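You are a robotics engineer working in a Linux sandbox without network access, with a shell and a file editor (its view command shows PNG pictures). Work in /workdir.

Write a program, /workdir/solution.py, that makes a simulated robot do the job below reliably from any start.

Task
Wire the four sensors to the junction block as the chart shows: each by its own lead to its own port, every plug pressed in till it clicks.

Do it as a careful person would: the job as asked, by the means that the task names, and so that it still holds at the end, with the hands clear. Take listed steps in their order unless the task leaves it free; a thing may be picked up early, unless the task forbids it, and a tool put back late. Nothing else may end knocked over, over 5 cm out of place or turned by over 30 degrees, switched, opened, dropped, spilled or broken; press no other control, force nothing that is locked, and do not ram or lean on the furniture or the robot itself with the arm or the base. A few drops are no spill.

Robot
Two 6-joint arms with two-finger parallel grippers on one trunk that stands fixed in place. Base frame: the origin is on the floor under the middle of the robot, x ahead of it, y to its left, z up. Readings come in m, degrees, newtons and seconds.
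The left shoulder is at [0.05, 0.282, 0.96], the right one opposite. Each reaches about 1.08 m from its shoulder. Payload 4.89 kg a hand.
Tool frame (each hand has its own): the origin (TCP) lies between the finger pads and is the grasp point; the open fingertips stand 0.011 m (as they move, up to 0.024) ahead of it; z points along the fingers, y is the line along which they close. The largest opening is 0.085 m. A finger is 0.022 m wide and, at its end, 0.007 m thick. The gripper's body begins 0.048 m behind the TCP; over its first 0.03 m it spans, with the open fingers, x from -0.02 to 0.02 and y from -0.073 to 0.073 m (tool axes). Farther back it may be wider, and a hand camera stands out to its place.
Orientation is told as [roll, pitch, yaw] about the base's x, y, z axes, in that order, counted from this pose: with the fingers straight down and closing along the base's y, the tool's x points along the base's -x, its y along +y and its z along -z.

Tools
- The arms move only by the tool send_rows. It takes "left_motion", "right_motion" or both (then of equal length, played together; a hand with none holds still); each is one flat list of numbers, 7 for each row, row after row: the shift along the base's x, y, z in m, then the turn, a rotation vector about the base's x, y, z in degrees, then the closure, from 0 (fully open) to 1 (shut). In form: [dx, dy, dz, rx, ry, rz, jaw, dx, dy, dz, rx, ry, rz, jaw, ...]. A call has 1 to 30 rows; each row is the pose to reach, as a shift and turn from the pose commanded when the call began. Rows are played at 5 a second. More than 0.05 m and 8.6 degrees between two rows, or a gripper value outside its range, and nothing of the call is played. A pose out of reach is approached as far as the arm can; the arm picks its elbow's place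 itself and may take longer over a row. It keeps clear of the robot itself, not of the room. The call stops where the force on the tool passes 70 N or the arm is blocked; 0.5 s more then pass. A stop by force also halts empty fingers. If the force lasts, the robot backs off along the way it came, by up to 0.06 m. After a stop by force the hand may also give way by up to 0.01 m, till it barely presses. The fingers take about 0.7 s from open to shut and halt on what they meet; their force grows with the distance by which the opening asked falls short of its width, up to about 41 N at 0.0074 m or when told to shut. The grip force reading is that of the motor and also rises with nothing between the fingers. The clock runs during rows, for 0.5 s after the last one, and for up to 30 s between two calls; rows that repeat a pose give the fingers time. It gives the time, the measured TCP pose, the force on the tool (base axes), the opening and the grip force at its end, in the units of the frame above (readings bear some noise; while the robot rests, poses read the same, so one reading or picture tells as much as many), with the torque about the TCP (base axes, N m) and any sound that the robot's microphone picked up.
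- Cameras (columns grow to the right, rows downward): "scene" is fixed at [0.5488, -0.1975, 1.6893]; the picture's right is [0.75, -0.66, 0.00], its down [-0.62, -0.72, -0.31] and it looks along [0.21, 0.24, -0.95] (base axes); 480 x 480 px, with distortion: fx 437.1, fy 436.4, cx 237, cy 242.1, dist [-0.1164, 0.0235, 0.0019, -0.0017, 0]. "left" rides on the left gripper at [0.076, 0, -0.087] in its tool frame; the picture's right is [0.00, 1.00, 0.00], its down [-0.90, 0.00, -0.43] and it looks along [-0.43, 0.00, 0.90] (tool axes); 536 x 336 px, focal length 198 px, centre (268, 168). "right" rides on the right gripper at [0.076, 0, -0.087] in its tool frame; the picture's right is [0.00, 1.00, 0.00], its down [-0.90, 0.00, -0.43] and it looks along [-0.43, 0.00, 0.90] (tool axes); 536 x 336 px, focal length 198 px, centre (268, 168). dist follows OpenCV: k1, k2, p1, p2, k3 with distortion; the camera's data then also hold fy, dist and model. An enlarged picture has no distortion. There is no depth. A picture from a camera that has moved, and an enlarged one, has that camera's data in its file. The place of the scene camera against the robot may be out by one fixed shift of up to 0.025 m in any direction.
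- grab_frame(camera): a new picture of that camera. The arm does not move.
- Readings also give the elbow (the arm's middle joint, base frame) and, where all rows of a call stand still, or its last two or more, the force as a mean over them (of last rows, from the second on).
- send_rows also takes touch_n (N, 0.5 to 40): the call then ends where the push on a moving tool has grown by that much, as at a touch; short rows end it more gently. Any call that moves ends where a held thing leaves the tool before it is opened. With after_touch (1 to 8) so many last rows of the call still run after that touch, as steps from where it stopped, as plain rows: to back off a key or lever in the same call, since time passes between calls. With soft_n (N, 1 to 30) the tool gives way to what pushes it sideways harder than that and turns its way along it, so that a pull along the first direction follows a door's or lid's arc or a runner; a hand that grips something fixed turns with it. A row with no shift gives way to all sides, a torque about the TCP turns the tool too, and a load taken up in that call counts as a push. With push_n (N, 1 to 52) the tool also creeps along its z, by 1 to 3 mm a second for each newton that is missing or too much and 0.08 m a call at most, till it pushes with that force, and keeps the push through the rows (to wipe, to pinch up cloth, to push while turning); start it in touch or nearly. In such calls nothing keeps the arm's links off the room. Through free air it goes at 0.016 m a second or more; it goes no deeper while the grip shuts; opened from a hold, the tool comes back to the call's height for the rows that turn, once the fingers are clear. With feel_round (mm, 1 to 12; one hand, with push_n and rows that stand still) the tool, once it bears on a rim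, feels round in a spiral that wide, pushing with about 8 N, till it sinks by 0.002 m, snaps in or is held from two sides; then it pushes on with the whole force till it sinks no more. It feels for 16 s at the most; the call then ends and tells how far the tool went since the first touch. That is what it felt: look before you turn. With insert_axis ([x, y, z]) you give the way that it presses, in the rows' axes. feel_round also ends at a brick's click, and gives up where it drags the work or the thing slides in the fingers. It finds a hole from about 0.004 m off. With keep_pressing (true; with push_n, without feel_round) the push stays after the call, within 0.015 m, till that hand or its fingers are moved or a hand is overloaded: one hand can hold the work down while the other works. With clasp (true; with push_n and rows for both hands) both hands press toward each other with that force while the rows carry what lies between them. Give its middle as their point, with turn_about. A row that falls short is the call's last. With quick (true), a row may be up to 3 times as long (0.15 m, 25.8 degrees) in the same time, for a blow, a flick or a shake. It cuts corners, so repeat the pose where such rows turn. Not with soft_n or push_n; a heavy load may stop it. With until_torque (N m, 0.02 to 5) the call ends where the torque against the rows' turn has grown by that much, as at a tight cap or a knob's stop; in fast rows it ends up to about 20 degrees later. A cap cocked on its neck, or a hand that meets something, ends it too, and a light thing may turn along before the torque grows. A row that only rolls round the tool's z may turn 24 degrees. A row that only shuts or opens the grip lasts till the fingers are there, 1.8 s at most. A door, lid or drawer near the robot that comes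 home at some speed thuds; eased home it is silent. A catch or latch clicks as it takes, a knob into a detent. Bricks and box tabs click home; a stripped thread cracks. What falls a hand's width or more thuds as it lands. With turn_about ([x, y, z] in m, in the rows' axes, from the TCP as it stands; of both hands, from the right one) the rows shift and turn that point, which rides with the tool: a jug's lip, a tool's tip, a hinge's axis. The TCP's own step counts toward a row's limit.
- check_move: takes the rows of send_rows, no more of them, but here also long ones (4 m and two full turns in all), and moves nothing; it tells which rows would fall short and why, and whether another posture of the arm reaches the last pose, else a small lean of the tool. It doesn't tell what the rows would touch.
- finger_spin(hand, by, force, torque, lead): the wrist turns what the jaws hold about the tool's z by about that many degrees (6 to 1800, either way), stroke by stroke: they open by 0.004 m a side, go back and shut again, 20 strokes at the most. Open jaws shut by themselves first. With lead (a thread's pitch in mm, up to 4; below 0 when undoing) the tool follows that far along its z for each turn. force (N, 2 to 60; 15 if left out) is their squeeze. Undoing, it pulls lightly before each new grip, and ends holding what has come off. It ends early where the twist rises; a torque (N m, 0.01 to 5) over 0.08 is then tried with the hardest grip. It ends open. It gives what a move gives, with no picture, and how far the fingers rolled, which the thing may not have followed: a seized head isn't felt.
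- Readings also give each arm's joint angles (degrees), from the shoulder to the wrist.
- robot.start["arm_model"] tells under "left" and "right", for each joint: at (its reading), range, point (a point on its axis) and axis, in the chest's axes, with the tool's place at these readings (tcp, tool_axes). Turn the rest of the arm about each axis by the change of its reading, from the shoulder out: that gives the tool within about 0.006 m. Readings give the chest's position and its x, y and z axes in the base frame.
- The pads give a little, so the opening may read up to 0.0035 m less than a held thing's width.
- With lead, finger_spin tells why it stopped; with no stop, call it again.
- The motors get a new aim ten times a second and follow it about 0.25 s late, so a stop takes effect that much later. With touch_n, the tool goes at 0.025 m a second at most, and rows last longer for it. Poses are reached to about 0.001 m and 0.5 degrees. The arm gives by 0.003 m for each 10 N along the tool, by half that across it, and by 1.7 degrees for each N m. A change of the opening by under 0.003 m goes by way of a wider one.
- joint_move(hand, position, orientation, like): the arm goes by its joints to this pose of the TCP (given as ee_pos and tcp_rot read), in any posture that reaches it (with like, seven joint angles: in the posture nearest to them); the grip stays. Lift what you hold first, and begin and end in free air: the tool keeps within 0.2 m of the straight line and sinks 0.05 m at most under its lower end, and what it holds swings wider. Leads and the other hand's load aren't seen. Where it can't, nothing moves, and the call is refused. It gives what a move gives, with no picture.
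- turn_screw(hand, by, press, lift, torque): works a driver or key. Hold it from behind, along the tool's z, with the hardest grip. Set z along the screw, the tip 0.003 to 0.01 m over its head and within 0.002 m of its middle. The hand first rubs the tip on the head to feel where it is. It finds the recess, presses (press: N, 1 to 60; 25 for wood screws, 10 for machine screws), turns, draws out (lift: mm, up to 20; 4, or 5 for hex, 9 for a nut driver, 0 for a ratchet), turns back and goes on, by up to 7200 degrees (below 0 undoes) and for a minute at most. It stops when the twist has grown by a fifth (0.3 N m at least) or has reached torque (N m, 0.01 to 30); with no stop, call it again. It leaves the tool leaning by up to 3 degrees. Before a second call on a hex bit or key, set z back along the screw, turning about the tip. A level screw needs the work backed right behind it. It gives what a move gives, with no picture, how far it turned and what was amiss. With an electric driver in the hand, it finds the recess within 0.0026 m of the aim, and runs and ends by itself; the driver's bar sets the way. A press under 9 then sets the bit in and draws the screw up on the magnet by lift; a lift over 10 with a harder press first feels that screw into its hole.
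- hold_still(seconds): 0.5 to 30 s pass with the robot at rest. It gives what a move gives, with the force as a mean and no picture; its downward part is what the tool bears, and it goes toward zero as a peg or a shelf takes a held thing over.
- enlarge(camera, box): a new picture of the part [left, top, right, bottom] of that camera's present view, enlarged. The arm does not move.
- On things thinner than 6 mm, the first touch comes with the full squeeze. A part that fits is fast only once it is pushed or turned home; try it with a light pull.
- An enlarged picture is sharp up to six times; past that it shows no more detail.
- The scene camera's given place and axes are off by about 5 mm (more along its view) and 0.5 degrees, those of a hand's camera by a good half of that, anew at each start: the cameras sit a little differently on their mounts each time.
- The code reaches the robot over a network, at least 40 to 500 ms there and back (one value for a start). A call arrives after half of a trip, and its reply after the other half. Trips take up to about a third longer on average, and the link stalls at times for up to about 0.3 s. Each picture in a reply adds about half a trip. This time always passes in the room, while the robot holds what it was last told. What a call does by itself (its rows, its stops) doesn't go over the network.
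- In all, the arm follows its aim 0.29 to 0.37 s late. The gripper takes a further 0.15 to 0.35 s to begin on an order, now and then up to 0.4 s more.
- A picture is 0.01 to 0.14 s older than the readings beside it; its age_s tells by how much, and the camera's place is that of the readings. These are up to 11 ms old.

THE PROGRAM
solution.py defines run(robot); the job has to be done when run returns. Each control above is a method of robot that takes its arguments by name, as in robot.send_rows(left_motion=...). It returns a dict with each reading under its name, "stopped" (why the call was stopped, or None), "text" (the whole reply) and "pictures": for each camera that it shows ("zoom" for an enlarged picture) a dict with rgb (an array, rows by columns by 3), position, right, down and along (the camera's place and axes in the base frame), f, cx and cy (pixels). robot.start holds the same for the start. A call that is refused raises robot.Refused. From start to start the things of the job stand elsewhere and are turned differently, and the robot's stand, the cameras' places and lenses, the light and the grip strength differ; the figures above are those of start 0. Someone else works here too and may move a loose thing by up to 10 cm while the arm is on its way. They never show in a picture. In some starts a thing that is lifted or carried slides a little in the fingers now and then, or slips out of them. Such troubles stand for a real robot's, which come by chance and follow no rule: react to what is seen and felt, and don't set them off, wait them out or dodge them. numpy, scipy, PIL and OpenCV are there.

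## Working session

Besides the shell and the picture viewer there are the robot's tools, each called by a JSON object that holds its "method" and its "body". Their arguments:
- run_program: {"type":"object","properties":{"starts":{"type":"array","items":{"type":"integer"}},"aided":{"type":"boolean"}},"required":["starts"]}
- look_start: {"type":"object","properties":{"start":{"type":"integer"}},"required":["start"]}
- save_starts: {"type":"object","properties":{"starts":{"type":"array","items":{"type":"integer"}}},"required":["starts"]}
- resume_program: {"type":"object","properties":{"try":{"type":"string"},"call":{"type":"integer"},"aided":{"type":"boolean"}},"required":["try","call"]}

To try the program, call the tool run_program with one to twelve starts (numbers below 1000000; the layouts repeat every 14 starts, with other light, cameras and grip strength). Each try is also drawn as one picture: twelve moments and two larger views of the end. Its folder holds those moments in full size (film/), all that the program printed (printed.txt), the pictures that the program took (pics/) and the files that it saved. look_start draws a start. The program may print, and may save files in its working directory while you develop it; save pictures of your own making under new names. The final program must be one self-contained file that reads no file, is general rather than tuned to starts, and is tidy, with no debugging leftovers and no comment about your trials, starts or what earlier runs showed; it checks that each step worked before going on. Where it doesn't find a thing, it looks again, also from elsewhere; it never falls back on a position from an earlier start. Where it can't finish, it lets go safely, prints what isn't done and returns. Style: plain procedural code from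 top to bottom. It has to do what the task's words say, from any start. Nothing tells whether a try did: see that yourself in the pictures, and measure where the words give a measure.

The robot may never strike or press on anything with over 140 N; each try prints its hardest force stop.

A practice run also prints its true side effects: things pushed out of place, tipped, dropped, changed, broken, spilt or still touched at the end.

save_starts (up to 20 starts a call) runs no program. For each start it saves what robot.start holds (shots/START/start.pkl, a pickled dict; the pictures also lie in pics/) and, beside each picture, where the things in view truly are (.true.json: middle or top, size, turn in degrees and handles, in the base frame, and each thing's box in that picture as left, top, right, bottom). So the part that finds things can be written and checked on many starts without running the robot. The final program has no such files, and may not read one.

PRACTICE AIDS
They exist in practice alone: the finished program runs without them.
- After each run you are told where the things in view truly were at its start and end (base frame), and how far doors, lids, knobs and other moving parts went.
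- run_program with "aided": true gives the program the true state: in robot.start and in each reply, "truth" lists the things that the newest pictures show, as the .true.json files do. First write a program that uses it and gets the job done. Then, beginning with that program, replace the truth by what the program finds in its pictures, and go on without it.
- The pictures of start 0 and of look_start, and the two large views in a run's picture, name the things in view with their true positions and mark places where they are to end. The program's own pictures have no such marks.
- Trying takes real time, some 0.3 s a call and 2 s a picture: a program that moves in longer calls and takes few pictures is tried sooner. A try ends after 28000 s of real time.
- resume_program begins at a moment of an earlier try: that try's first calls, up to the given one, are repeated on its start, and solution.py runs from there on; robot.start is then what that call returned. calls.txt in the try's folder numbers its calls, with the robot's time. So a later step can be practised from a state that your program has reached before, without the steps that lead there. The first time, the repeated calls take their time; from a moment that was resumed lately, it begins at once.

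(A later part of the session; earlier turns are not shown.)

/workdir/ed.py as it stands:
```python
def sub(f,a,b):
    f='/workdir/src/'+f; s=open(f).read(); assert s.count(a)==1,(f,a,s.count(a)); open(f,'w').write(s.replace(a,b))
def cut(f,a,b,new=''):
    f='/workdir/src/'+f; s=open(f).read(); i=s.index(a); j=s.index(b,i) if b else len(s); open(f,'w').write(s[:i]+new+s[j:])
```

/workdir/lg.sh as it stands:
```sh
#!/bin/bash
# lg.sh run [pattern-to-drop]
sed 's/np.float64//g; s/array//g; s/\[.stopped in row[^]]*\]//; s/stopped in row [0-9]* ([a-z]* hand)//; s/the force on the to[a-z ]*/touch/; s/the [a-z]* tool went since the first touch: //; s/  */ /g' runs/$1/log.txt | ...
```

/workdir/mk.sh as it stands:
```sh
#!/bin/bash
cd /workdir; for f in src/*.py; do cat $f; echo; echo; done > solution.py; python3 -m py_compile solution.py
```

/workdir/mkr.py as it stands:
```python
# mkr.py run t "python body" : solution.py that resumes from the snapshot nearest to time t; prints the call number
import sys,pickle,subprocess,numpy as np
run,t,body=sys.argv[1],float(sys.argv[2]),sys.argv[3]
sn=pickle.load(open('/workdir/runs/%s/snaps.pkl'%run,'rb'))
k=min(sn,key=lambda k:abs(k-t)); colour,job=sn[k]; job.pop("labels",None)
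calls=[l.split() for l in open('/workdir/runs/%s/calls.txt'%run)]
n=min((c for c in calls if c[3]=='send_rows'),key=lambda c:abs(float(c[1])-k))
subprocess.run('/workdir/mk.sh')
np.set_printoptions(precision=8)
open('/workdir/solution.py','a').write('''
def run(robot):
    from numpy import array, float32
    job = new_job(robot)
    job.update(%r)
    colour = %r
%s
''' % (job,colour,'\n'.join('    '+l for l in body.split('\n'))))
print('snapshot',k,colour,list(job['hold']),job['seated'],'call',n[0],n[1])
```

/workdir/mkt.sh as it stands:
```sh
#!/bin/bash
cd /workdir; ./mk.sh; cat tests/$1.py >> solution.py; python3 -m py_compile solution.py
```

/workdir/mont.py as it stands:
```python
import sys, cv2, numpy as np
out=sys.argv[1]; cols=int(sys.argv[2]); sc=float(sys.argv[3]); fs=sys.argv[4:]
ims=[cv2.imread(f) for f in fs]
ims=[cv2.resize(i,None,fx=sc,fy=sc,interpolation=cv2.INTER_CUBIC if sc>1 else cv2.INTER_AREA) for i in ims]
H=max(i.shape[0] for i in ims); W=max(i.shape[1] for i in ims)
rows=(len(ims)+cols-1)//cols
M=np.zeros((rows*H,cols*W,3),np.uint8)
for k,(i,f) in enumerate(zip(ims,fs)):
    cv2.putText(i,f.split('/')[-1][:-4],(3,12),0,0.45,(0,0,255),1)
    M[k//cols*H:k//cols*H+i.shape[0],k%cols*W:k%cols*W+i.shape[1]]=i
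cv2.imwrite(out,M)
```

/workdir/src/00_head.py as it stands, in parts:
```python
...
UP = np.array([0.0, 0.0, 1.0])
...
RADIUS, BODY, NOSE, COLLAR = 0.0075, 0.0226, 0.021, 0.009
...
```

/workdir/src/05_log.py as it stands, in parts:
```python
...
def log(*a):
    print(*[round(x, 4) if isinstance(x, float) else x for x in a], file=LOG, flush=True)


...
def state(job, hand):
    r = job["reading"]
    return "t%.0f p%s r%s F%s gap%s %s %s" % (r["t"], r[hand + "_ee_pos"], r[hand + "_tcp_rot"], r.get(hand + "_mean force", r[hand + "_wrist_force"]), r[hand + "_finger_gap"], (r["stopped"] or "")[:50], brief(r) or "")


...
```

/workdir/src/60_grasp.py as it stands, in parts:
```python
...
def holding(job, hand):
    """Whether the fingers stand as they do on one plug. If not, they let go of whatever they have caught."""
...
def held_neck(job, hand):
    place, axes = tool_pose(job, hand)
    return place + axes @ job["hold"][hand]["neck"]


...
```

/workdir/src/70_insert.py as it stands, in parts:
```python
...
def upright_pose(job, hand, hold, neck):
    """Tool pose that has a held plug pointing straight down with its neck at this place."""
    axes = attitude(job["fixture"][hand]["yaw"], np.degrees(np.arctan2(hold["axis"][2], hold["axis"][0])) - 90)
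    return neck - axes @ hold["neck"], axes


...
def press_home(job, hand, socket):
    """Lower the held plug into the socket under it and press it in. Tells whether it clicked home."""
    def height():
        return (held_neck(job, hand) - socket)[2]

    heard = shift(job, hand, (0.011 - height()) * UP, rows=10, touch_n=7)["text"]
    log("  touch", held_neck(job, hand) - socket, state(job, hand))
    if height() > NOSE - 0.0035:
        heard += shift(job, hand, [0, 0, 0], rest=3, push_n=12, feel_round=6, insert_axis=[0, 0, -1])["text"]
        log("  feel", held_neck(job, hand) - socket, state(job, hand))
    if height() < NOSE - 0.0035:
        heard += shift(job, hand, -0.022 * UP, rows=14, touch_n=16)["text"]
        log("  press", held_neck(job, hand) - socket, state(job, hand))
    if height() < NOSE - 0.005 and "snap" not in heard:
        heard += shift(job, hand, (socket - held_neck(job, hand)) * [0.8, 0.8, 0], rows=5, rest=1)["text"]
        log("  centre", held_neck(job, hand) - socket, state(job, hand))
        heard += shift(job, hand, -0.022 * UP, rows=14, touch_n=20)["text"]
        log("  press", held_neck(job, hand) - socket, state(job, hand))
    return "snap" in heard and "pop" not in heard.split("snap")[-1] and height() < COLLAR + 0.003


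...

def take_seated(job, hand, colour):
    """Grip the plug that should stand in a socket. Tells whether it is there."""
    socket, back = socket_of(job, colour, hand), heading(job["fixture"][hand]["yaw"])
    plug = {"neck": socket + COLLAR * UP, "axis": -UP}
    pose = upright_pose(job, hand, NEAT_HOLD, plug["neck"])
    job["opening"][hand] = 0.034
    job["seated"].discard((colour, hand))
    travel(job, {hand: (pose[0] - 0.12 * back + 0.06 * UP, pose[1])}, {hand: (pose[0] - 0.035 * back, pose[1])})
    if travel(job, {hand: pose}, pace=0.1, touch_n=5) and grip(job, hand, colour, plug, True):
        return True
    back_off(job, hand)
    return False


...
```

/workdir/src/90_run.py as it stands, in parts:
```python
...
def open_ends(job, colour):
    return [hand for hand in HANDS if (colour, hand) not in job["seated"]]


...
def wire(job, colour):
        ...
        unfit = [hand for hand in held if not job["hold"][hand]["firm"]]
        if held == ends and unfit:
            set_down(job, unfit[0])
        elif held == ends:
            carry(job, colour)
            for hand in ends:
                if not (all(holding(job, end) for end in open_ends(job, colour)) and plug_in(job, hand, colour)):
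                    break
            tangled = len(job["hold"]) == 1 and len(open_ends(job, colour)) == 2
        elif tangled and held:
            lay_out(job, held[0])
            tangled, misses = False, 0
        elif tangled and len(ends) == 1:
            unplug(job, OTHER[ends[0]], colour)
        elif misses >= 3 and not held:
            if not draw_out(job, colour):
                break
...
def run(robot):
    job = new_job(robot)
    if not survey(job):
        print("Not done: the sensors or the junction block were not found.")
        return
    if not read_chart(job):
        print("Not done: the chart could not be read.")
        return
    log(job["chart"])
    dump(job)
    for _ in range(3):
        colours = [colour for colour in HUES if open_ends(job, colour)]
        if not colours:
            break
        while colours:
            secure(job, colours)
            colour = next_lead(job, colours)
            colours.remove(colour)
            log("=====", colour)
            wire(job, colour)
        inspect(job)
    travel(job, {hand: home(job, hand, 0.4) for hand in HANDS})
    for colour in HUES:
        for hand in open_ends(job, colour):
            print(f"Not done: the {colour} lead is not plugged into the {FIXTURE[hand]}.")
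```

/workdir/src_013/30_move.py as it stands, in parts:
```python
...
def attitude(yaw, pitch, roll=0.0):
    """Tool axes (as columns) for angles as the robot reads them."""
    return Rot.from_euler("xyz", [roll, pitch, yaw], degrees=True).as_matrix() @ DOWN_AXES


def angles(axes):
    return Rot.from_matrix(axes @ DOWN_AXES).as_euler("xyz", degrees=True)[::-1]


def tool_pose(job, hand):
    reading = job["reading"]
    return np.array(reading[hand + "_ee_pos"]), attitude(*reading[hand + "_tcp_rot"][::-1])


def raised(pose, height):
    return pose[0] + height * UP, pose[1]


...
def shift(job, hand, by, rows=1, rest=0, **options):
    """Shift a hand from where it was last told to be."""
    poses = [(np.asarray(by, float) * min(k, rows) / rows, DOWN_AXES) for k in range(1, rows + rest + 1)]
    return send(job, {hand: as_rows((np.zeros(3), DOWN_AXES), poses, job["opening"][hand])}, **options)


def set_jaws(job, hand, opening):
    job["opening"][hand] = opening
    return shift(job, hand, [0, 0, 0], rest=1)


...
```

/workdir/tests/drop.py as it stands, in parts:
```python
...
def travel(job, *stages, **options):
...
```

```bash
cd /workdir && python3 sm.py 027 | sed 's/^  stand.*//; s/[LR]-cramped [LR]-cramped [LR]-cramped/3c/' | grep -v '^$' | cut -c1-260
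```

```text
027_start14:
  blue: 3c pinched0.0035 R-held drawn (move) L-held setdown L-held press press
  green: 3c pinched0.0068 L-held drawn R-held press feel press
  yellow: 3c pinched0.0037 L-held drawn R-held press feel press
  orange: 3c pinched0.0064 R-held drawn L-held press feel press
027_start22:
  blue: 3c pinched0.0035 R-held drawn L-held press press
  orange: 3c pinched0.0034 L-held drawn (move) R-held setdown R-held press press
  green: 3c pinched0.0039 R-held drawn L-held press press
  yellow: 3c pinched0.0038 R-held drawn L-held press SLID[-0.1, -0.4, 1.8] t6 feel press
027_start27:
  yellow: 3c pinched0.0038 R-held drawn (move) L-held setdown L-held press press
  green: 3c pinched0.0086 R-held drawn L-held press SLID[-2.4, 0.0, -1.1] t1 feel press
  blue: 3c pinched0.0033 R-held drawn L-held press press
  orange: 3c pinched0.0032 R-held STOP[ ['right hand out of reach, approached as far as the arm can: row 3 (row 3: joint ] drawn L-held press press
027_start35:
  yellow: 3c pinched0.0036 R-held drawn L-held press SLID[1.3, -0.4, 0.2] t6 feel press
  blue: 3c pinched0.0035 (move) L-held drawn R-cramped drawn STOP[ ['right hand out of reach, approached as far as the arm can: row 12 (row 12: join] R-cramped drawn R-held setdown L-held press feel press
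  green: 3c pinched0.007 R-held drawn L-held press SLID[1.7, -0.4, 0.7] t6 feel press
  orange: 3c pinched0.0077 R-held drawn L-held feel press press
027_start37:
  yellow: 3c pinched0.0075 R-held drawn (move) L-held setdown L-held SLID[-0.1, 0.3, 1.8] t7 feel press press
  green: 3c pinched0.0029 R-held drawn L-held press press
  blue: 3c pinched0.0038 R-held drawn L-held feel press? SLID[1.2, -0.1, -0.1] t5 press
  orange: 3c pinched0.0032 L-held drawn R-held SLID[-0.0, -0.5, 0.3] t4 press feel press
```

```bash
cd /workdir && ./mkt.sh drop && echo ok
```

```text
ok
```

{"method": "run_program", "body": {"starts": [14,35,19,22,43,49,52,55], "aided": true}}

```text
start 14: the program ran to its end; ended at 696 s after 273 calls; force stops 0; side effects: none; picture: runs/028_start14/film.png
truly, at the start (base frame, m): yellow lead middle [0.736, -0.018, 0.744]; yellow plug middle [0.722, 0.242, 0.747], turned 54.0 degrees; yellow plug middle [0.726, -0.277, 0.747], turned 50.0 degrees; blue lead middle [0.625, -0.013, 0.743]; blue plug middle [0.629, 0.247, 0.747], turned 55.0 degrees; blue plug middle [0.622, -0.273, 0.747], turned 35.0 degrees; orange lead middle [0.708, 0.07, 0.745]; orange plug middle [0.745, 0.326, 0.747], turned -1.0 degrees; orange plug middle [0.633, -0.179, 0.748], turned -180.0 degrees; green lead middle [0.681, 0.011, 0.744]; green plug middle [0.693, 0.269, 0.747], turned 172.0 degrees; green plug middle [0.705, -0.248, 0.747], turned 8.0 degrees
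truly, at the end (base frame, m): yellow lead middle [0.842, 0.023, 0.896]; yellow plug middle [0.835, 0.212, 0.803], turned 17.0 degrees; yellow plug middle [0.835, -0.161, 0.803], turned 165.0 degrees; blue lead middle [0.903, 0.058, 0.902]; blue plug middle [0.835, 0.161, 0.803], turned 1.0 degrees; blue plug middle [0.835, -0.057, 0.803], turned 178.0 degrees; orange lead middle [0.828, -0.054, 0.917]; orange plug middle [0.835, 0.109, 0.803], turned 179.0 degrees; orange plug middle [0.834, -0.213, 0.803], turned -39.0 degrees; green lead middle [0.913, -0.031, 0.888]; green plug middle [0.835, 0.057, 0.803], turned -30.0 degrees; green plug middle [0.835, -0.109, 0.803], turned -161.0 degrees

start 35: the program ran to its end; ended at 531 s after 249 calls; force stops 0; side effects: sl blue lead a on the floor; sl blue lead b on the floor; picture: runs/028_start35/film.png
truly, at the start (base frame, m): yellow lead middle [0.742, 0.121, 0.744]; yellow plug middle [0.725, 0.38, 0.747], turned -178.0 degrees; yellow plug middle [0.748, -0.137, 0.747], turned -2.0 degrees; blue lead middle [0.704, -0.05, 0.746]; blue plug middle [0.677, 0.208, 0.747], turned -2.0 degrees; blue plug middle [0.742, -0.307, 0.747], turned -174.0 degrees; orange lead middle [0.821, 0.164, 0.743]; orange plug middle [0.837, 0.423, 0.747], turned 39.0 degrees; orange plug middle [0.809, -0.096, 0.747], turned 46.0 degrees; green lead middle [0.708, 0.01, 0.743]; green plug middle [0.758, 0.262, 0.747], turned 36.0 degrees; green plug middle [0.722, -0.245, 0.747], turned 69.0 degrees
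truly, at the end (base frame, m): yellow lead middle [0.906, 0.074, 0.895]; yellow plug middle [0.885, 0.263, 0.803], turned -35.0 degrees; yellow plug middle [0.885, -0.111, 0.803], turned -146.0 degrees; blue lead middle [0.412, 0.967, 0.005]; blue plug middle [0.348, 0.755, 0.008], turned -142.0 degrees; orange lead middle [0.903, 0.001, 0.912]; orange plug middle [0.885, 0.159, 0.803], turned 1.0 degrees; orange plug middle [0.885, -0.163, 0.803], turned 179.0 degrees; green lead middle [0.921, 0.015, 0.93]; green plug middle [0.885, 0.107, 0.803], turned -5.0 degrees; green plug middle [0.885, -0.059, 0.803], turned 179.0 degrees
Not done: the blue lead is not plugged into the sensors.
Not done: the blue lead is not plugged into the block.

start 19: the program ran to its end; ended at 625 s after 275 calls; force stops 0; side effects: none; picture: runs/028_start19/film.png
truly, at the start (base frame, m): yellow lead middle [0.758, 0.04, 0.745]; yellow plug middle [0.794, 0.287, 0.747], turned 60.0 degrees; yellow plug middle [0.611, -0.138, 0.729], turned -153.0 degrees; blue lead middle [0.755, -0.133, 0.743]; blue plug middle [0.752, 0.127, 0.747], turned 45.0 degrees; blue plug middle [0.775, -0.393, 0.747], turned 42.0 degrees; orange lead middle [0.766, 0.051, 0.744]; orange plug middle [0.734, 0.308, 0.747], turned 54.0 degrees; orange plug middle [0.806, -0.205, 0.747], turned 56.0 degrees; green lead middle [0.713, -0.06, 0.743]; green plug middle [0.741, 0.199, 0.747], turned 42.0 degrees; green plug middle [0.686, -0.318, 0.747], turned 40.0 degrees
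truly, at the end (base frame, m): yellow lead middle [0.916, -0.025, 0.889]; yellow plug middle [0.885, 0.163, 0.803], turned 1.0 degrees; yellow plug middle [0.885, -0.211, 0.803], turned 170.0 degrees; blue lead middle [0.928, 0.005, 0.926]; blue plug middle [0.885, 0.111, 0.803], turned 0.0 degrees; blue plug middle [0.886, -0.107, 0.804], turned 178.0 degrees; orange lead middle [0.945, -0.11, 0.87]; orange plug middle [0.886, 0.059, 0.803], turned 0.0 degrees; orange plug middle [0.884, -0.263, 0.803], turned 178.0 degrees; green lead middle [0.945, -0.089, 0.914]; green plug middle [0.885, 0.007, 0.803], turned -3.0 degrees; green plug middle [0.885, -0.159, 0.803], turned -177.0 degrees

start 22: the program ran to its end; ended at 673 s after 288 calls; force stops 0; side effects: none; picture: runs/028_start22/film.png
truly, at the start (base frame, m): yellow lead middle [0.756, 0.001, 0.743]; yellow plug middle [0.732, 0.26, 0.747], turned 58.0 degrees; yellow plug middle [0.787, -0.258, 0.747], turned 83.0 degrees; blue lead middle [0.679, -0.106, 0.743]; blue plug middle [0.675, 0.154, 0.747], turned 56.0 degrees; blue plug middle [0.684, -0.366, 0.747], turned 37.0 degrees; orange lead middle [0.806, -0.137, 0.743]; orange plug middle [0.785, 0.118, 0.748], turned -126.0 degrees; orange plug middle [0.797, -0.397, 0.747], turned 46.0 degrees; green lead middle [0.802, -0.029, 0.745]; green plug middle [0.831, 0.228, 0.747], turned 38.0 degrees; green plug middle [0.743, -0.276, 0.748], turned -114.0 degrees
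truly, at the end (base frame, m): yellow lead middle [0.908, -0.07, 0.894]; yellow plug middle [0.886, 0.113, 0.803], turned -5.0 degrees; yellow plug middle [0.885, -0.261, 0.803], turned -179.0 degrees; blue lead middle [0.967, -0.051, 0.87]; blue plug middle [0.885, 0.061, 0.803], turned 2.0 degrees; blue plug middle [0.885, -0.157, 0.803], turned -177.0 degrees; orange lead middle [0.926, -0.15, 0.901]; orange plug middle [0.885, 0.009, 0.803], turned -4.0 degrees; orange plug middle [0.885, -0.313, 0.803], turned -177.0 degrees; green lead middle [0.937, -0.143, 0.917]; green plug middle [0.886, -0.043, 0.803], turned -26.0 degrees; green plug middle [0.884, -0.209, 0.803], turned -153.0 degrees

start 43: the program ran to its end; ended at 593 s after 240 calls; force stops 0; side effects: none; picture: runs/028_start43/film.png
truly, at the start (base frame, m): yellow lead middle [0.66, 0.126, 0.743]; yellow plug middle [0.666, 0.386, 0.747], turned 53.0 degrees; yellow plug middle [0.654, -0.134, 0.747], turned 49.0 degrees; blue lead middle [0.633, -0.066, 0.743]; blue plug middle [0.626, 0.194, 0.747], turned 57.0 degrees; blue plug middle [0.641, -0.325, 0.747], turned 38.0 degrees; orange lead middle [0.737, 0.13, 0.743]; orange plug middle [0.726, 0.389, 0.747], turned 46.0 degrees; orange plug middle [0.748, -0.13, 0.747], turned 52.0 degrees; green lead middle [0.677, 0.019, 0.743]; green plug middle [0.676, 0.279, 0.747], turned 49.0 degrees; green plug middle [0.679, -0.241, 0.747], turned 47.0 degrees
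truly, at the end (base frame, m): yellow lead middle [0.871, 0.03, 0.888]; yellow plug middle [0.836, 0.212, 0.803], turned 1.0 degrees; yellow plug middle [0.835, -0.161, 0.803], turned 177.0 degrees; blue lead middle [0.901, 0.056, 0.905]; blue plug middle [0.835, 0.161, 0.803], turned 1.0 degrees; blue plug middle [0.835, -0.057, 0.803], turned -179.0 degrees; orange lead middle [0.893, -0.048, 0.879]; orange plug middle [0.834, 0.109, 0.805], turned 2.0 degrees; orange plug middle [0.836, -0.213, 0.803], turned -179.0 degrees; green lead middle [0.85, -0.035, 0.936]; green plug middle [0.835, 0.057, 0.803], turned -2.0 degrees; green plug middle [0.835, -0.109, 0.803], turned -177.0 degrees

start 49: the program ran to its end; ended at 561 s after 251 calls; force stops 0; side effects: none; picture: runs/028_start49/film.png
truly, at the start (base frame, m): yellow lead middle [0.742, 0.121, 0.744]; yellow plug middle [0.725, 0.38, 0.747], turned -178.0 degrees; yellow plug middle [0.748, -0.137, 0.747], turned -2.0 degrees; blue lead middle [0.704, -0.05, 0.746]; blue plug middle [0.677, 0.208, 0.747], turned -2.0 degrees; blue plug middle [0.742, -0.307, 0.747], turned -174.0 degrees; orange lead middle [0.821, 0.164, 0.743]; orange plug middle [0.837, 0.423, 0.747], turned 39.0 degrees; orange plug middle [0.809, -0.096, 0.747], turned 46.0 degrees; green lead middle [0.708, 0.01, 0.743]; green plug middle [0.758, 0.262, 0.747], turned 36.0 degrees; green plug middle [0.722, -0.245, 0.747], turned 69.0 degrees
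truly, at the end (base frame, m): yellow lead middle [0.925, 0.076, 0.873]; yellow plug middle [0.885, 0.263, 0.803], turned -36.0 degrees; yellow plug middle [0.885, -0.111, 0.803], turned -149.0 degrees; blue lead middle [0.949, 0.103, 0.893]; blue plug middle [0.885, 0.211, 0.803], turned 154.0 degrees; blue plug middle [0.885, -0.007, 0.803], turned 36.0 degrees; orange lead middle [0.93, -0.005, 0.898]; orange plug middle [0.885, 0.159, 0.803], turned -2.0 degrees; orange plug middle [0.885, -0.163, 0.803], turned 176.0 degrees; green lead middle [0.954, 0.014, 0.904]; green plug middle [0.886, 0.107, 0.803], turned -3.0 degrees; green plug middle [0.885, -0.059, 0.803], turned -178.0 degrees

start 52: the program ran to its end; ended at 674 s after 285 calls; force stops 0; side effects: none; picture: runs/028_start52/film.png
truly, at the start (base frame, m): yellow lead middle [0.765, -0.025, 0.743]; yellow plug middle [0.822, 0.227, 0.747], turned 28.0 degrees; yellow plug middle [0.716, -0.279, 0.747], turned 39.0 degrees; blue lead middle [0.683, -0.267, 0.743]; blue plug middle [0.642, -0.011, 0.747], turned 64.0 degrees; blue plug middle [0.724, -0.524, 0.747], turned 45.0 degrees; orange lead middle [0.769, -0.193, 0.744]; orange plug middle [0.744, 0.064, 0.747], turned -3.0 degrees; orange plug middle [0.774, -0.453, 0.747], turned 66.0 degrees; green lead middle [0.643, -0.094, 0.743]; green plug middle [0.621, 0.165, 0.747], turned 54.0 degrees; green plug middle [0.666, -0.353, 0.747], turned 52.0 degrees
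truly, at the end (base frame, m): yellow lead middle [0.849, -0.126, 0.896]; yellow plug middle [0.835, 0.063, 0.803], turned -3.0 degrees; yellow plug middle [0.835, -0.311, 0.803], turned -178.0 degrees; blue lead middle [0.906, -0.117, 0.882]; blue plug middle [0.835, 0.011, 0.803], turned -7.0 degrees; blue plug middle [0.835, -0.207, 0.803], turned -178.0 degrees; orange lead middle [0.88, -0.191, 0.894]; orange plug middle [0.836, -0.041, 0.803], turned 20.0 degrees; orange plug middle [0.835, -0.363, 0.803], turned 158.0 degrees; green lead middle [0.921, -0.191, 0.872]; green plug middle [0.836, -0.094, 0.803], turned 1.0 degrees; green plug middle [0.835, -0.259, 0.803], turned -180.0 degrees

start 55: the program ran to its end; ended at 627 s after 264 calls; force stops 0; side effects: none; picture: runs/028_start55/film.png
truly, at the start (base frame, m): yellow lead middle [0.799, 0.033, 0.745]; yellow plug middle [0.76, 0.284, 0.747], turned 25.0 degrees; yellow plug middle [0.773, -0.225, 0.747], turned 175.0 degrees; blue lead middle [0.683, 0.108, 0.743]; blue plug middle [0.678, 0.368, 0.747], turned 56.0 degrees; blue plug middle [0.688, -0.152, 0.747], turned 37.0 degrees; orange lead middle [0.819, 0.06, 0.743]; orange plug middle [0.815, 0.32, 0.747], turned 43.0 degrees; orange plug middle [0.832, -0.199, 0.747], turned 54.0 degrees; green lead middle [0.79, -0.049, 0.743]; green plug middle [0.741, 0.206, 0.747], turned 54.0 degrees; green plug middle [0.835, -0.304, 0.747], turned 57.0 degrees
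truly, at the end (base frame, m): yellow lead middle [0.911, 0.074, 0.889]; yellow plug middle [0.886, 0.262, 0.803], turned 35.0 degrees; yellow plug middle [0.885, -0.111, 0.803], turned 141.0 degrees; blue lead middle [0.969, 0.105, 0.87]; blue plug middle [0.885, 0.211, 0.803], turned -1.0 degrees; blue plug middle [0.885, -0.007, 0.803], turned -179.0 degrees; orange lead middle [0.924, 0.007, 0.898]; orange plug middle [0.884, 0.159, 0.803], turned 32.0 degrees; orange plug middle [0.885, -0.163, 0.803], turned 178.0 degrees; green lead middle [0.971, 0.025, 0.858]; green plug middle [0.885, 0.107, 0.803], turned 3.0 degrees; green plug middle [0.885, -0.059, 0.803], turned 179.0 degrees
```

```bash
cd /workdir && python3 sm.py 028 | sed 's/^  stand.*//; s/p\[.*gap0.01[0-9]*:/:/; s/SLID\[[^]]*\] t[0-9]* //g' | grep -v '^$' | cut -c1-260
```

```text
028_start14:
  blue: L-held R-held press press
  green: L-held R-held
  DROP left t205 : GAP0.0 drawn (move) L-missed (move) L-missed drawn (move) L-held setdown L-held press press
  yellow: L-held R-held press press
  orange: L-held R-held press
  DROP right t614 : GAP0.0 R-held feel press
028_start19:
  secure yellow: setdown
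  orange: L-held R-held
  DROP right t118 : GAP0.0 drawn (move) R-held setdown R-held press feel press
  green: L-held R-held press feel press
  yellow: L-held R-held
  DROP right t386 : GAP0.0 drawn (move) R-held setdown R-held press feel press
  blue: L-held R-held press press? centre press
028_start22:
  blue: L-held R-held press
  DROP right t109 : GAP0.0001 R-cramped drawn (move) R-held setdown R-held press press
  orange: R-held (move) L-held setdown L-held press press
  green: L-held R-held feel press press
  yellow: L-held R-held
  DROP left t506 : GAP0.0 drawn L-missed L-held feel press press
028_start35:
  yellow: L-held R-held press feel press
  blue: L-held R-held
  DROP left t186 : GAP0.0025 STOP[stopped in row 10 (right hand): the held thing left the tool; the commanded pose i] POP/THUD GAP0.0 drawn
  green: L-held R-held press press
  orange: L-held (move) R-held setdown R-held press feel press
  blue:
  blue:
  PRINTED Not done: the blue lead is not plugged into the sensors.
Not done: the blue lead is not plugged into the block.
028_start43:
  orange: L-held R-held
  DROP left t93 : GAP0.0 drawn L-held feel press feel press
  blue: R-held L-held press press
  yellow: L-held R-held
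  DROP left t358 : GAP0.0 drawn L-held feel press press
  green: L-held R-held press feel press?
028_start49:
  yellow: L-held R-held press press
  blue: L-held R-held
  DROP left t160 : GAP0.0 drawn L-held press press
  green: L-held R-held feel press press
  orange: L-held R-held feel press
  DROP right t418 : GAP0.0001 R-cramped drawn R-held feel press? press
028_start52:
  green: L-held R-held press
  DROP right t109 : GAP0.0 R-cramped drawn drawn (move) R-held setdown R-held press press
  orange: L-held R-held feel press? feel press
  yellow: L-held R-held feel press press
  blue: L-held R-held
  DROP left t542 : GAP0.0032 drawn L-held feel press press
028_start55:
  yellow: L-held R-held feel press press
  green: L-held R-held
  DROP left t184 : GAP0.0 drawn L-held press feel press
  blue: L-held R-held
  DROP left t348 : GAP0.0 drawn L-held press press
  orange: L-held (move) R-cramped drawn R-held setdown L-held press press
```

```bash
cd /workdir && ./lg.sh 028_start43 '^ (told|travel: :|both|down|near|plan)' | sed -n '/DROP left t93/,/===== blue/p' | grep -E "hold|touch|feel|press|centre"| cut -c1-190; grep "stands orange" runs/028_start43/log.txt; awk '$2=="o" && $1>150 && $4>0' runs/028_start43/truth.txt | awk '{k=$3" "$4" "$5" "$6; if(k!=p) printf "%s: %s; ",$1,k; p=k}' | cut -c1-700; echo; ./lg.sh 028_start19 '^ (told|travel: :|both|down|near|plan)' | sed -n '/===== blue/,$p' | grep -E "hold r|touch|feel|press|centre|stands blue"| cut -c1-190; ./lg.sh 028_start35 | grep -A6 "DROP left" | cut -c1-170; awk '$2>183 && $2<215' runs/028_start35/calls.txt | tr '\n' ';'
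```

```text
 hold left true-est a,y,n [-0.4 -0.5 -0.3] tilt 1 est 180
 touch [ 0.0003 -0.0011 0.019 ] t178 p[0.8161, 0.1087, 0.8246] r[-0.6, -60.1, 0.4] F[0.6, -2.7, -0.3] gap0.0149 : touch
 feel [-0.0038 -0.001 0.0093] t189 p[0.8115, 0.1074, 0.8141] r[1.3, -62.2, 1.8] F[-0.2, -0.9, 7.45] gap0.0149 : it sank and bears ag ['[-0.0044, -0.0015, -0.0075]', 'stopped in row 4 (left h
 press [-0.0037 -0.0011 0.0091] t191 p[0.8114, 0.1074, 0.8138] r[0.9, -62.7, 2.1] F[2.3, -0.3, 3.2] gap0.0149 : touch['heard: snap', 'stopped in row 8 (left hand): the force on the tool chan
 hold right true-est a,y,n [ 1.4 -0.4 -0. ] tilt 7 est 180
 touch [0.0003 0.0003 0.0207] t205 p[0.8149, -0.2115, 0.8287] r[0.1, -60.3, -0.4] F[0.2, -1.0, 1.3] gap0.0149 : touch
 feel [ 0.0032 -0.0015 0.0139] t217 p[0.8175, -0.2138, 0.8216] r[0.9, -61.2, 0.0] F[0.23, -0.08, 7.63] gap0.0149 : it sank and bears a ['[0.0033, -0.002, -0.007]', 'stopped in row 4 (right h
 press [ 0.0026 -0.0016 0.0093] t220 p[0.8166, -0.2139, 0.8167] r[0.9, -62.0, -0.1] F[1.4, 0.2, 0.6] gap0.0149 : the force on the t ['heard: snap', 'stopped in row 10 (right hand): touch']
  stands orange left [ 0.     -0.0002  0.0008] 1.0
  stands orange right [0.     0.0002 0.0008] 1.0
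152.5: 0.718 0.091 0.748 90; 172.7: 0.835 0.108 0.834 1; 200.2: 0.834 0.109 0.805 2; 

 touch [-0. -0.0004 0.0145] t576 p[0.8662, 0.1108, 0.8242] r[-0.2, -59.9, -0.3] F[-2.7, -2.2, 5.3] gap0.0146 
 press [-0.0001 -0.0006 0.0085] t578 p[0.8659, 0.1106, 0.818] r[-0.3, -60.4, 0.1] F[-2.9, -0.7, 2.1] gap0.0146 : touch['heard: snap', 'stopped in row 12 (left hand): the force on the tool ch
 hold right true-est a,y,n [ 1.5 -0.1 -0.6] tilt 6 est 180
 touch [ 0.0016 -0.0017 0.0153] t593 p[0.8685, -0.1073, 0.8236] r[0.2, -60.4, -0.2] F[-0.2, -0.5, 0.5] gap0.0148 : the force on the t 
 press [ 0.0012 -0.0015 0.0105] t596 p[0.868, -0.107, 0.8188] r[-0.4, -60.6, 0.1] F[-0.6, -0.9, -3.8] gap0.0148 : the force on the t 
 centre [ 0.0014 -0.0016 0.0106] t598 p[0.8685, -0.1072, 0.8191] r[-0.1, -59.8, 0.1] F[-0.9, -4.6, -6.2] gap0.0148 
 press [ 0.0011 -0.0016 0.0094] t601 p[0.8678, -0.1071, 0.8175] r[-0.3, -61.0, 0.0] F[-4.4, -2.8, -0.7] gap0.0148 : the force on the t ['heard: snap', 'stopped in row 13 (right hand): touch'
 stands blue left [ 0. -0.0004 -0.0001] 0.9688
 stands blue right [ 0. -0.0005 0.0004] 0.9688
===== DROP left t186 p[0.8679, 0.2105, 0.8449] r[0.3, -60.2, -0.4] F[0.1, 0.3, -0.1] gap0.0149 
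 gap left 0.0025
 lay [0.7505 0.0802 0.7452]
 gap right 0.0
 drawn t226 p[0.7082, 0.0087, 1.2655] r[0.0, -15.0, 55.1] F[0.02, 0.05, -0.22] gap0.0197 
edge -0.255
orange 0 [(0.95, ([0.8388, 0.4303])), (0.95, ([ 0.8107, -0.0987]))] [(True, 0.0245), (False, (-0.0009))]
85 183.7 s send_rows;86 185.6 s send_rows;87 187.5 s send_rows;88 189.6 s send_rows;89 191.5 s send_rows;90 193.6 s send_rows;91 196.4 s send_rows;92 199.5 s send_rows;93 205.2 s send_rows;94 208.9 s send_rows;
```

```bash
cd /workdir && python3 - <<'EOF'
from ed import *
cut('70_insert.py','    if height() < NOSE - 0.005 and "snap"','    return "snap" in heard','''    askew = np.linalg.norm((held_neck(job, hand) - socket)[:2]) > 0.0015
    if height() < NOSE - 0.006 and (askew or "snap" not in heard):
        # A plug that went in askew binds: grip it anew, square to the socket, and press again.
        square = upright_pose(job, hand, job["hold"][hand], socket + height() * UP)
        set_jaws(job, hand, 0.021)
        travel(job, {hand: square}, pace=0.1)
        set_jaws(job, hand, 0.0)
        log("  centre", held_neck(job, hand) - socket, state(job, hand))
        heard += shift(job, hand, -0.016 * UP, rows=11, touch_n=18)["text"]
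        log("  press", held_neck(job, hand) - socket, state(job, hand))
''')
EOF
python3 mkr.py 028_start35 193.6 '
for k in range(2):
    photo(job, "left"); job["robot"].enlarge(camera="scene", box=[120, 120, 360, 360])
    log(state(job, "left"), [t["centre"] for t in job["truth"] if t["name"] == "blue plug"])
    if k == 0:
        travel(job, {"left": home(job, "left", 0.3)})
'
```

```text
snapshot 193.6 blue ['right'] {('yellow', 'right'), ('yellow', 'left')} call 90 193.6
```

{"method": "resume_program", "body": {"try": "028_start35", "call": 90, "aided": true}}

```text
start 35: the program ran to its end; ended at 194 s after 5 calls; force stops 0; side effects: sl blue lead b is still touched; picture: runs/029_start35/film.png
truly, at the start (base frame, m): yellow lead middle [0.742, 0.121, 0.744]; yellow plug middle [0.725, 0.38, 0.747], turned -178.0 degrees; yellow plug middle [0.748, -0.137, 0.747], turned -2.0 degrees; blue lead middle [0.704, -0.05, 0.746]; blue plug middle [0.677, 0.208, 0.747], turned -2.0 degrees; blue plug middle [0.742, -0.307, 0.747], turned -174.0 degrees; orange lead middle [0.821, 0.164, 0.743]; orange plug middle [0.837, 0.423, 0.747], turned 39.0 degrees; orange plug middle [0.809, -0.096, 0.747], turned 46.0 degrees; green lead middle [0.708, 0.01, 0.743]; green plug middle [0.758, 0.262, 0.747], turned 36.0 degrees; green plug middle [0.722, -0.245, 0.747], turned 69.0 degrees
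truly, at the end (base frame, m): yellow lead middle [0.892, 0.073, 0.899]; yellow plug middle [0.885, 0.263, 0.803], turned -37.0 degrees; yellow plug middle [0.885, -0.111, 0.803], turned -145.0 degrees; blue lead middle [0.791, 0.101, 0.825]; blue plug middle [0.77, 0.325, 0.748], turned -163.0 degrees; blue plug middle [0.796, -0.07, 0.874], turned 34.0 degrees; orange lead middle [0.821, 0.164, 0.743]; orange plug middle [0.837, 0.423, 0.747], turned 39.0 degrees; orange plug middle [0.809, -0.096, 0.747], turned 46.0 degrees; green lead middle [0.707, 0.009, 0.743]; green plug middle [0.753, 0.26, 0.748], turned 37.0 degrees; green plug middle [0.72, -0.249, 0.748], turned 72.0 degrees; wiring chart middle [1.163, 0.09, 0.873], turned -78.0 degrees
```

```bash
cd /workdir && cat runs/029_start35/log.txt; ls runs/029_start35/pics/*.png; python3 mont.py v/a.png 2 1.0 $(ls runs/029_start35/pics/*.png | tail -4)
```

```text
t190 p[0.7527, 0.2094, 0.8828] r[1.0, -60.5, -0.9] F[-0.3, -0.5, -1.0] gap0.0199   [[0.774, 0.239, 0.767], [0.795, -0.069, 0.874]]
t194 p[0.6636, 0.3507, 1.1233] r[-0.1, -14.8, 0.0] F[-0.4, 0.4, 0.8] gap0.0199  ['heard: thud'] [[0.772, 0.321, 0.748], [0.796, -0.07, 0.874]]
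runs/029_start35/pics/117_left.png
runs/029_start35/pics/118_zoom.png
runs/029_start35/pics/120_left.png
runs/029_start35/pics/121_zoom.png
```

View /workdir/v/a.png

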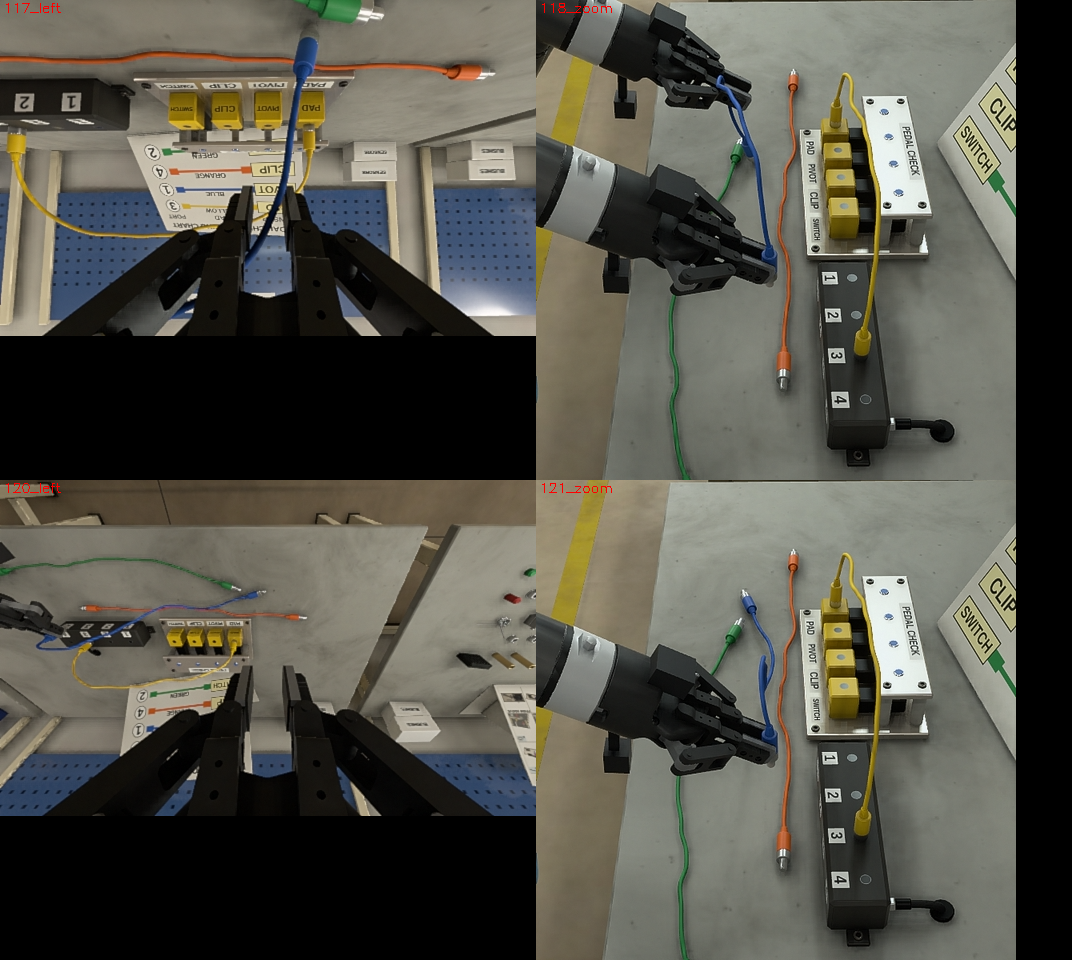

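```bash
cd /workdir && python3 - <<'EOF'
from ed import *
sub('70_insert.py','''def take_seated(''','''def shed(job, hand):
    """After losing a plug, open wide and turn the fingers down, so that its cable slides off them."""
    set_jaws(job, hand, 0.06)
    place, axes = tool_pose(job, hand)
    down = place + 0.01 * UP, attitude(angles(axes)[0], 0)
    travel(job, {hand: down}, {hand: raised(down, 0.06)}, pace=0.5)


def take_seated(''')
sub('90_run.py','''            tangled = len(job["hold"]) == 1 and''','''            for hand in open_ends(job, colour):
                if not holding(job, hand):
                    shed(job, hand)
            tangled = len(job["hold"]) == 1 and''')
EOF
sed -i 's/    kinds = \[.*/    kinds = [("carry", None, 1, "left"), ("carry", None, 1, "right"), ("carry", None, 2, "left"), ("carry", None, 2, "right"),/' tests/drop.py; ./mkt.sh drop; cat > res.py <<'EOF'
EOF
echo ok
```

```text
ok
```

{"method": "run_program", "body": {"starts": [35,43,56,58,59,60], "aided": true}}

```text
start 35: the program ran to its end; ended at 765 s after 306 calls; force stops 0; side effects: none; picture: runs/030_start35/film.png
truly, at the start (base frame, m): yellow lead middle [0.742, 0.121, 0.744]; yellow plug middle [0.725, 0.38, 0.747], turned -178.0 degrees; yellow plug middle [0.748, -0.137, 0.747], turned -2.0 degrees; blue lead middle [0.704, -0.05, 0.746]; blue plug middle [0.677, 0.208, 0.747], turned -2.0 degrees; blue plug middle [0.742, -0.307, 0.747], turned -174.0 degrees; orange lead middle [0.821, 0.164, 0.743]; orange plug middle [0.837, 0.423, 0.747], turned 39.0 degrees; orange plug middle [0.809, -0.096, 0.747], turned 46.0 degrees; green lead middle [0.708, 0.01, 0.743]; green plug middle [0.758, 0.262, 0.747], turned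 36.0 degrees; green plug middle [0.722, -0.245, 0.747], turned 69.0 degrees
truly, at the end (base frame, m): yellow lead middle [0.925, 0.078, 0.879]; yellow plug middle [0.885, 0.263, 0.803], turned -38.0 degrees; yellow plug middle [0.885, -0.111, 0.803], turned -144.0 degrees; blue lead middle [0.947, 0.12, 0.893]; blue plug middle [0.885, 0.211, 0.803], turned 154.0 degrees; blue plug middle [0.885, -0.007, 0.803], turned 33.0 degrees; orange lead middle [0.935, -0.003, 0.894]; orange plug middle [0.885, 0.158, 0.803], turned 1.0 degrees; orange plug middle [0.885, -0.164, 0.803], turned -178.0 degrees; green lead middle [0.958, 0.015, 0.896]; green plug middle [0.885, 0.107, 0.803], turned 4.0 degrees; green plug middle [0.885, -0.059, 0.803], turned -179.0 degrees

start 43: the program ran to its end; ended at 669 s after 285 calls; force stops 0; side effects: none; picture: runs/030_start43/film.png
truly, at the start (base frame, m): yellow lead middle [0.66, 0.126, 0.743]; yellow plug middle [0.666, 0.386, 0.747], turned 53.0 degrees; yellow plug middle [0.654, -0.134, 0.747], turned 49.0 degrees; blue lead middle [0.633, -0.066, 0.743]; blue plug middle [0.626, 0.194, 0.747], turned 57.0 degrees; blue plug middle [0.641, -0.325, 0.747], turned 38.0 degrees; orange lead middle [0.737, 0.13, 0.743]; orange plug middle [0.726, 0.389, 0.747], turned 46.0 degrees; orange plug middle [0.748, -0.13, 0.747], turned 52.0 degrees; green lead middle [0.677, 0.019, 0.743]; green plug middle [0.676, 0.279, 0.747], turned 49.0 degrees; green plug middle [0.679, -0.241, 0.747], turned 47.0 degrees
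truly, at the end (base frame, m): yellow lead middle [0.86, 0.032, 0.894]; yellow plug middle [0.836, 0.213, 0.803], turned -8.0 degrees; yellow plug middle [0.835, -0.161, 0.803], turned -176.0 degrees; blue lead middle [0.888, 0.056, 0.918]; blue plug middle [0.835, 0.161, 0.803], turned 0.0 degrees; blue plug middle [0.835, -0.057, 0.803], turned -179.0 degrees; orange lead middle [0.892, -0.048, 0.877]; orange plug middle [0.835, 0.109, 0.803], turned 0.0 degrees; orange plug middle [0.835, -0.213, 0.803], turned 177.0 degrees; green lead middle [0.843, -0.035, 0.937]; green plug middle [0.835, 0.057, 0.803], turned -2.0 degrees; green plug middle [0.835, -0.109, 0.803], turned 176.0 degrees

start 56: the program ran to its end; ended at 590 s after 250 calls; force stops 0; side effects: none; picture: runs/030_start56/film.png
truly, at the start (base frame, m): yellow lead middle [0.736, -0.017, 0.744]; yellow plug middle [0.722, 0.242, 0.747], turned 54.0 degrees; yellow plug middle [0.726, -0.276, 0.747], turned 50.0 degrees; blue lead middle [0.625, -0.013, 0.743]; blue plug middle [0.629, 0.247, 0.747], turned 55.0 degrees; blue plug middle [0.622, -0.273, 0.747], turned 35.0 degrees; orange lead middle [0.708, 0.07, 0.745]; orange plug middle [0.745, 0.326, 0.747], turned -1.0 degrees; orange plug middle [0.633, -0.178, 0.748], turned -180.0 degrees; green lead middle [0.681, 0.011, 0.744]; green plug middle [0.693, 0.269, 0.747], turned 172.0 degrees; green plug middle [0.705, -0.247, 0.747], turned 8.0 degrees
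truly, at the end (base frame, m): yellow lead middle [0.86, 0.024, 0.892]; yellow plug middle [0.834, 0.213, 0.803], turned -2.0 degrees; yellow plug middle [0.835, -0.161, 0.803], turned 179.0 degrees; blue lead middle [0.919, 0.058, 0.868]; blue plug middle [0.836, 0.161, 0.803], turned -8.0 degrees; blue plug middle [0.835, -0.057, 0.803], turned 179.0 degrees; orange lead middle [0.864, -0.058, 0.906]; orange plug middle [0.835, 0.109, 0.803], turned -176.0 degrees; orange plug middle [0.835, -0.213, 0.803], turned -1.0 degrees; green lead middle [0.897, -0.034, 0.913]; green plug middle [0.835, 0.057, 0.803], turned -2.0 degrees; green plug middle [0.835, -0.109, 0.803], turned -177.0 degrees

start 58: the program ran to its end; ended at 1515 s after 488 calls; force stops 0; side effects: sl blue lead a on the floor; sl blue lead b on the floor; sl orange lead a on the floor; sl orange lead b on the floor; picture: runs/030_start58/film.png
truly, at the start (base frame, m): yellow lead middle [0.777, -0.045, 0.743]; yellow plug middle [0.775, 0.215, 0.747], turned 55.0 degrees; yellow plug middle [0.778, -0.305, 0.747], turned 51.0 degrees; blue lead middle [0.671, -0.096, 0.743]; blue plug middle [0.66, 0.163, 0.747], turned 57.0 degrees; blue plug middle [0.681, -0.356, 0.747], turned 38.0 degrees; orange lead middle [0.811, 0.046, 0.743]; orange plug middle [0.812, 0.306, 0.747], turned 43.0 degrees; orange plug middle [0.81, -0.214, 0.747], turned 50.0 degrees; green lead middle [0.741, 0.015, 0.743]; green plug middle [0.74, 0.275, 0.747], turned 49.0 degrees; green plug middle [0.743, -0.245, 0.747], turned 47.0 degrees
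truly, at the end (base frame, m): yellow lead middle [0.917, -0.032, 0.826]; yellow plug middle [0.885, 0.162, 0.803], turned 0.0 degrees; yellow plug middle [0.885, -0.211, 0.803], turned -179.0 degrees; blue lead middle [0.377, -0.028, 0.013]; blue plug middle [0.484, 0.024, 0.008], turned 25.0 degrees; blue plug middle [0.223, -0.163, 0.008], turned 0.0 degrees; orange lead middle [0.523, 0.575, 0.02]; orange plug middle [0.65, 0.562, 0.009], turned -77.0 degrees; orange plug middle [0.624, 0.533, 0.007], turned 129.0 degrees; green lead middle [0.894, -0.085, 0.937]; green plug middle [0.885, 0.007, 0.803], turned 2.0 degrees; green plug middle [0.885, -0.159, 0.803], turned -178.0 degrees
Not done: the orange lead is not plugged into the sensors.
Not done: the orange lead is not plugged into the block.
Not done: the blue lead is not plugged into the sensors.
Not done: the blue lead is not plugged into the block.

start 59: the program ran to its end; ended at 997 s after 344 calls; force stops 0; side effects: none; picture: runs/030_start59/film.png
truly, at the start (base frame, m): yellow lead middle [0.82, 0.09, 0.744]; yellow plug middle [0.853, 0.346, 0.747], turned 49.0 degrees; yellow plug middle [0.759, -0.16, 0.748], turned -105.0 degrees; blue lead middle [0.675, -0.022, 0.743]; blue plug middle [0.674, 0.238, 0.747], turned 55.0 degrees; blue plug middle [0.675, -0.282, 0.747], turned 36.0 degrees; orange lead middle [0.791, -0.027, 0.743]; orange plug middle [0.798, 0.228, 0.747], turned 17.0 degrees; orange plug middle [0.799, -0.279, 0.747], turned 22.0 degrees; green lead middle [0.723, 0.044, 0.743]; green plug middle [0.728, 0.304, 0.747], turned 48.0 degrees; green plug middle [0.718, -0.216, 0.747], turned 46.0 degrees
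truly, at the end (base frame, m): yellow lead middle [0.926, 0.028, 0.882]; yellow plug middle [0.885, 0.213, 0.803], turned -32.0 degrees; yellow plug middle [0.885, -0.161, 0.803], turned -141.0 degrees; blue lead middle [0.895, 0.053, 0.814]; blue plug middle [0.886, 0.161, 0.803], turned 0.0 degrees; blue plug middle [0.885, -0.058, 0.803], turned -170.0 degrees; orange lead middle [0.909, -0.05, 0.911]; orange plug middle [0.885, 0.109, 0.803], turned -3.0 degrees; orange plug middle [0.885, -0.213, 0.803], turned 178.0 degrees; green lead middle [0.915, -0.04, 0.931]; green plug middle [0.886, 0.056, 0.803], turned 1.0 degrees; green plug middle [0.885, -0.11, 0.803], turned -179.0 degrees

start 60: the program ran to its end; ended at 6049 s after 1929 calls; force stops 1, the hardest at 92 N; side effects: none; picture: runs/030_start60/film.png
truly, at the start (base frame, m): yellow lead middle [0.729, -0.087, 0.744]; yellow plug middle [0.73, 0.173, 0.747], turned 52.0 degrees; yellow plug middle [0.715, -0.346, 0.747], turned 62.0 degrees; blue lead middle [0.683, 0.071, 0.743]; blue plug middle [0.743, 0.324, 0.747], turned 46.0 degrees; blue plug middle [0.624, -0.182, 0.747], turned 25.0 degrees; orange lead middle [0.762, -0.045, 0.744]; orange plug middle [0.759, 0.214, 0.747], turned 2.0 degrees; orange plug middle [0.741, -0.302, 0.747], turned 167.0 degrees; green lead middle [0.731, -0.149, 0.743]; green plug middle [0.68, 0.1, 0.748], turned -87.0 degrees; green plug middle [0.784, -0.399, 0.747], turned 95.0 degrees
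truly, at the end (base frame, m): yellow lead middle [0.701, -0.255, 0.746]; yellow plug middle [0.707, 0.0, 0.748], turned -22.0 degrees; yellow plug middle [0.729, -0.488, 0.748], turned -113.0 degrees; blue lead middle [0.596, -0.238, 0.739]; blue plug middle [0.623, 0.012, 0.748], turned 174.0 degrees; blue plug middle [0.636, -0.48, 0.748], turned -15.0 degrees; orange lead middle [0.848, -0.099, 0.913]; orange plug middle [0.835, 0.059, 0.803], turned 17.0 degrees; orange plug middle [0.835, -0.263, 0.803], turned 162.0 degrees; green lead middle [0.669, -0.214, 0.745]; green plug middle [0.698, 0.045, 0.748], turned -12.0 degrees; green plug middle [0.67, -0.467, 0.748], turned -148.0 degrees
Not done: the yellow lead is not plugged into the sensors.
Not done: the yellow lead is not plugged into the block.
Not done: the green lead is not plugged into the sensors.
Not done: the green lead is not plugged into the block.
Not done: the blue lead is not plugged into the sensors.
Not done: the blue lead is not plugged into the block.
```

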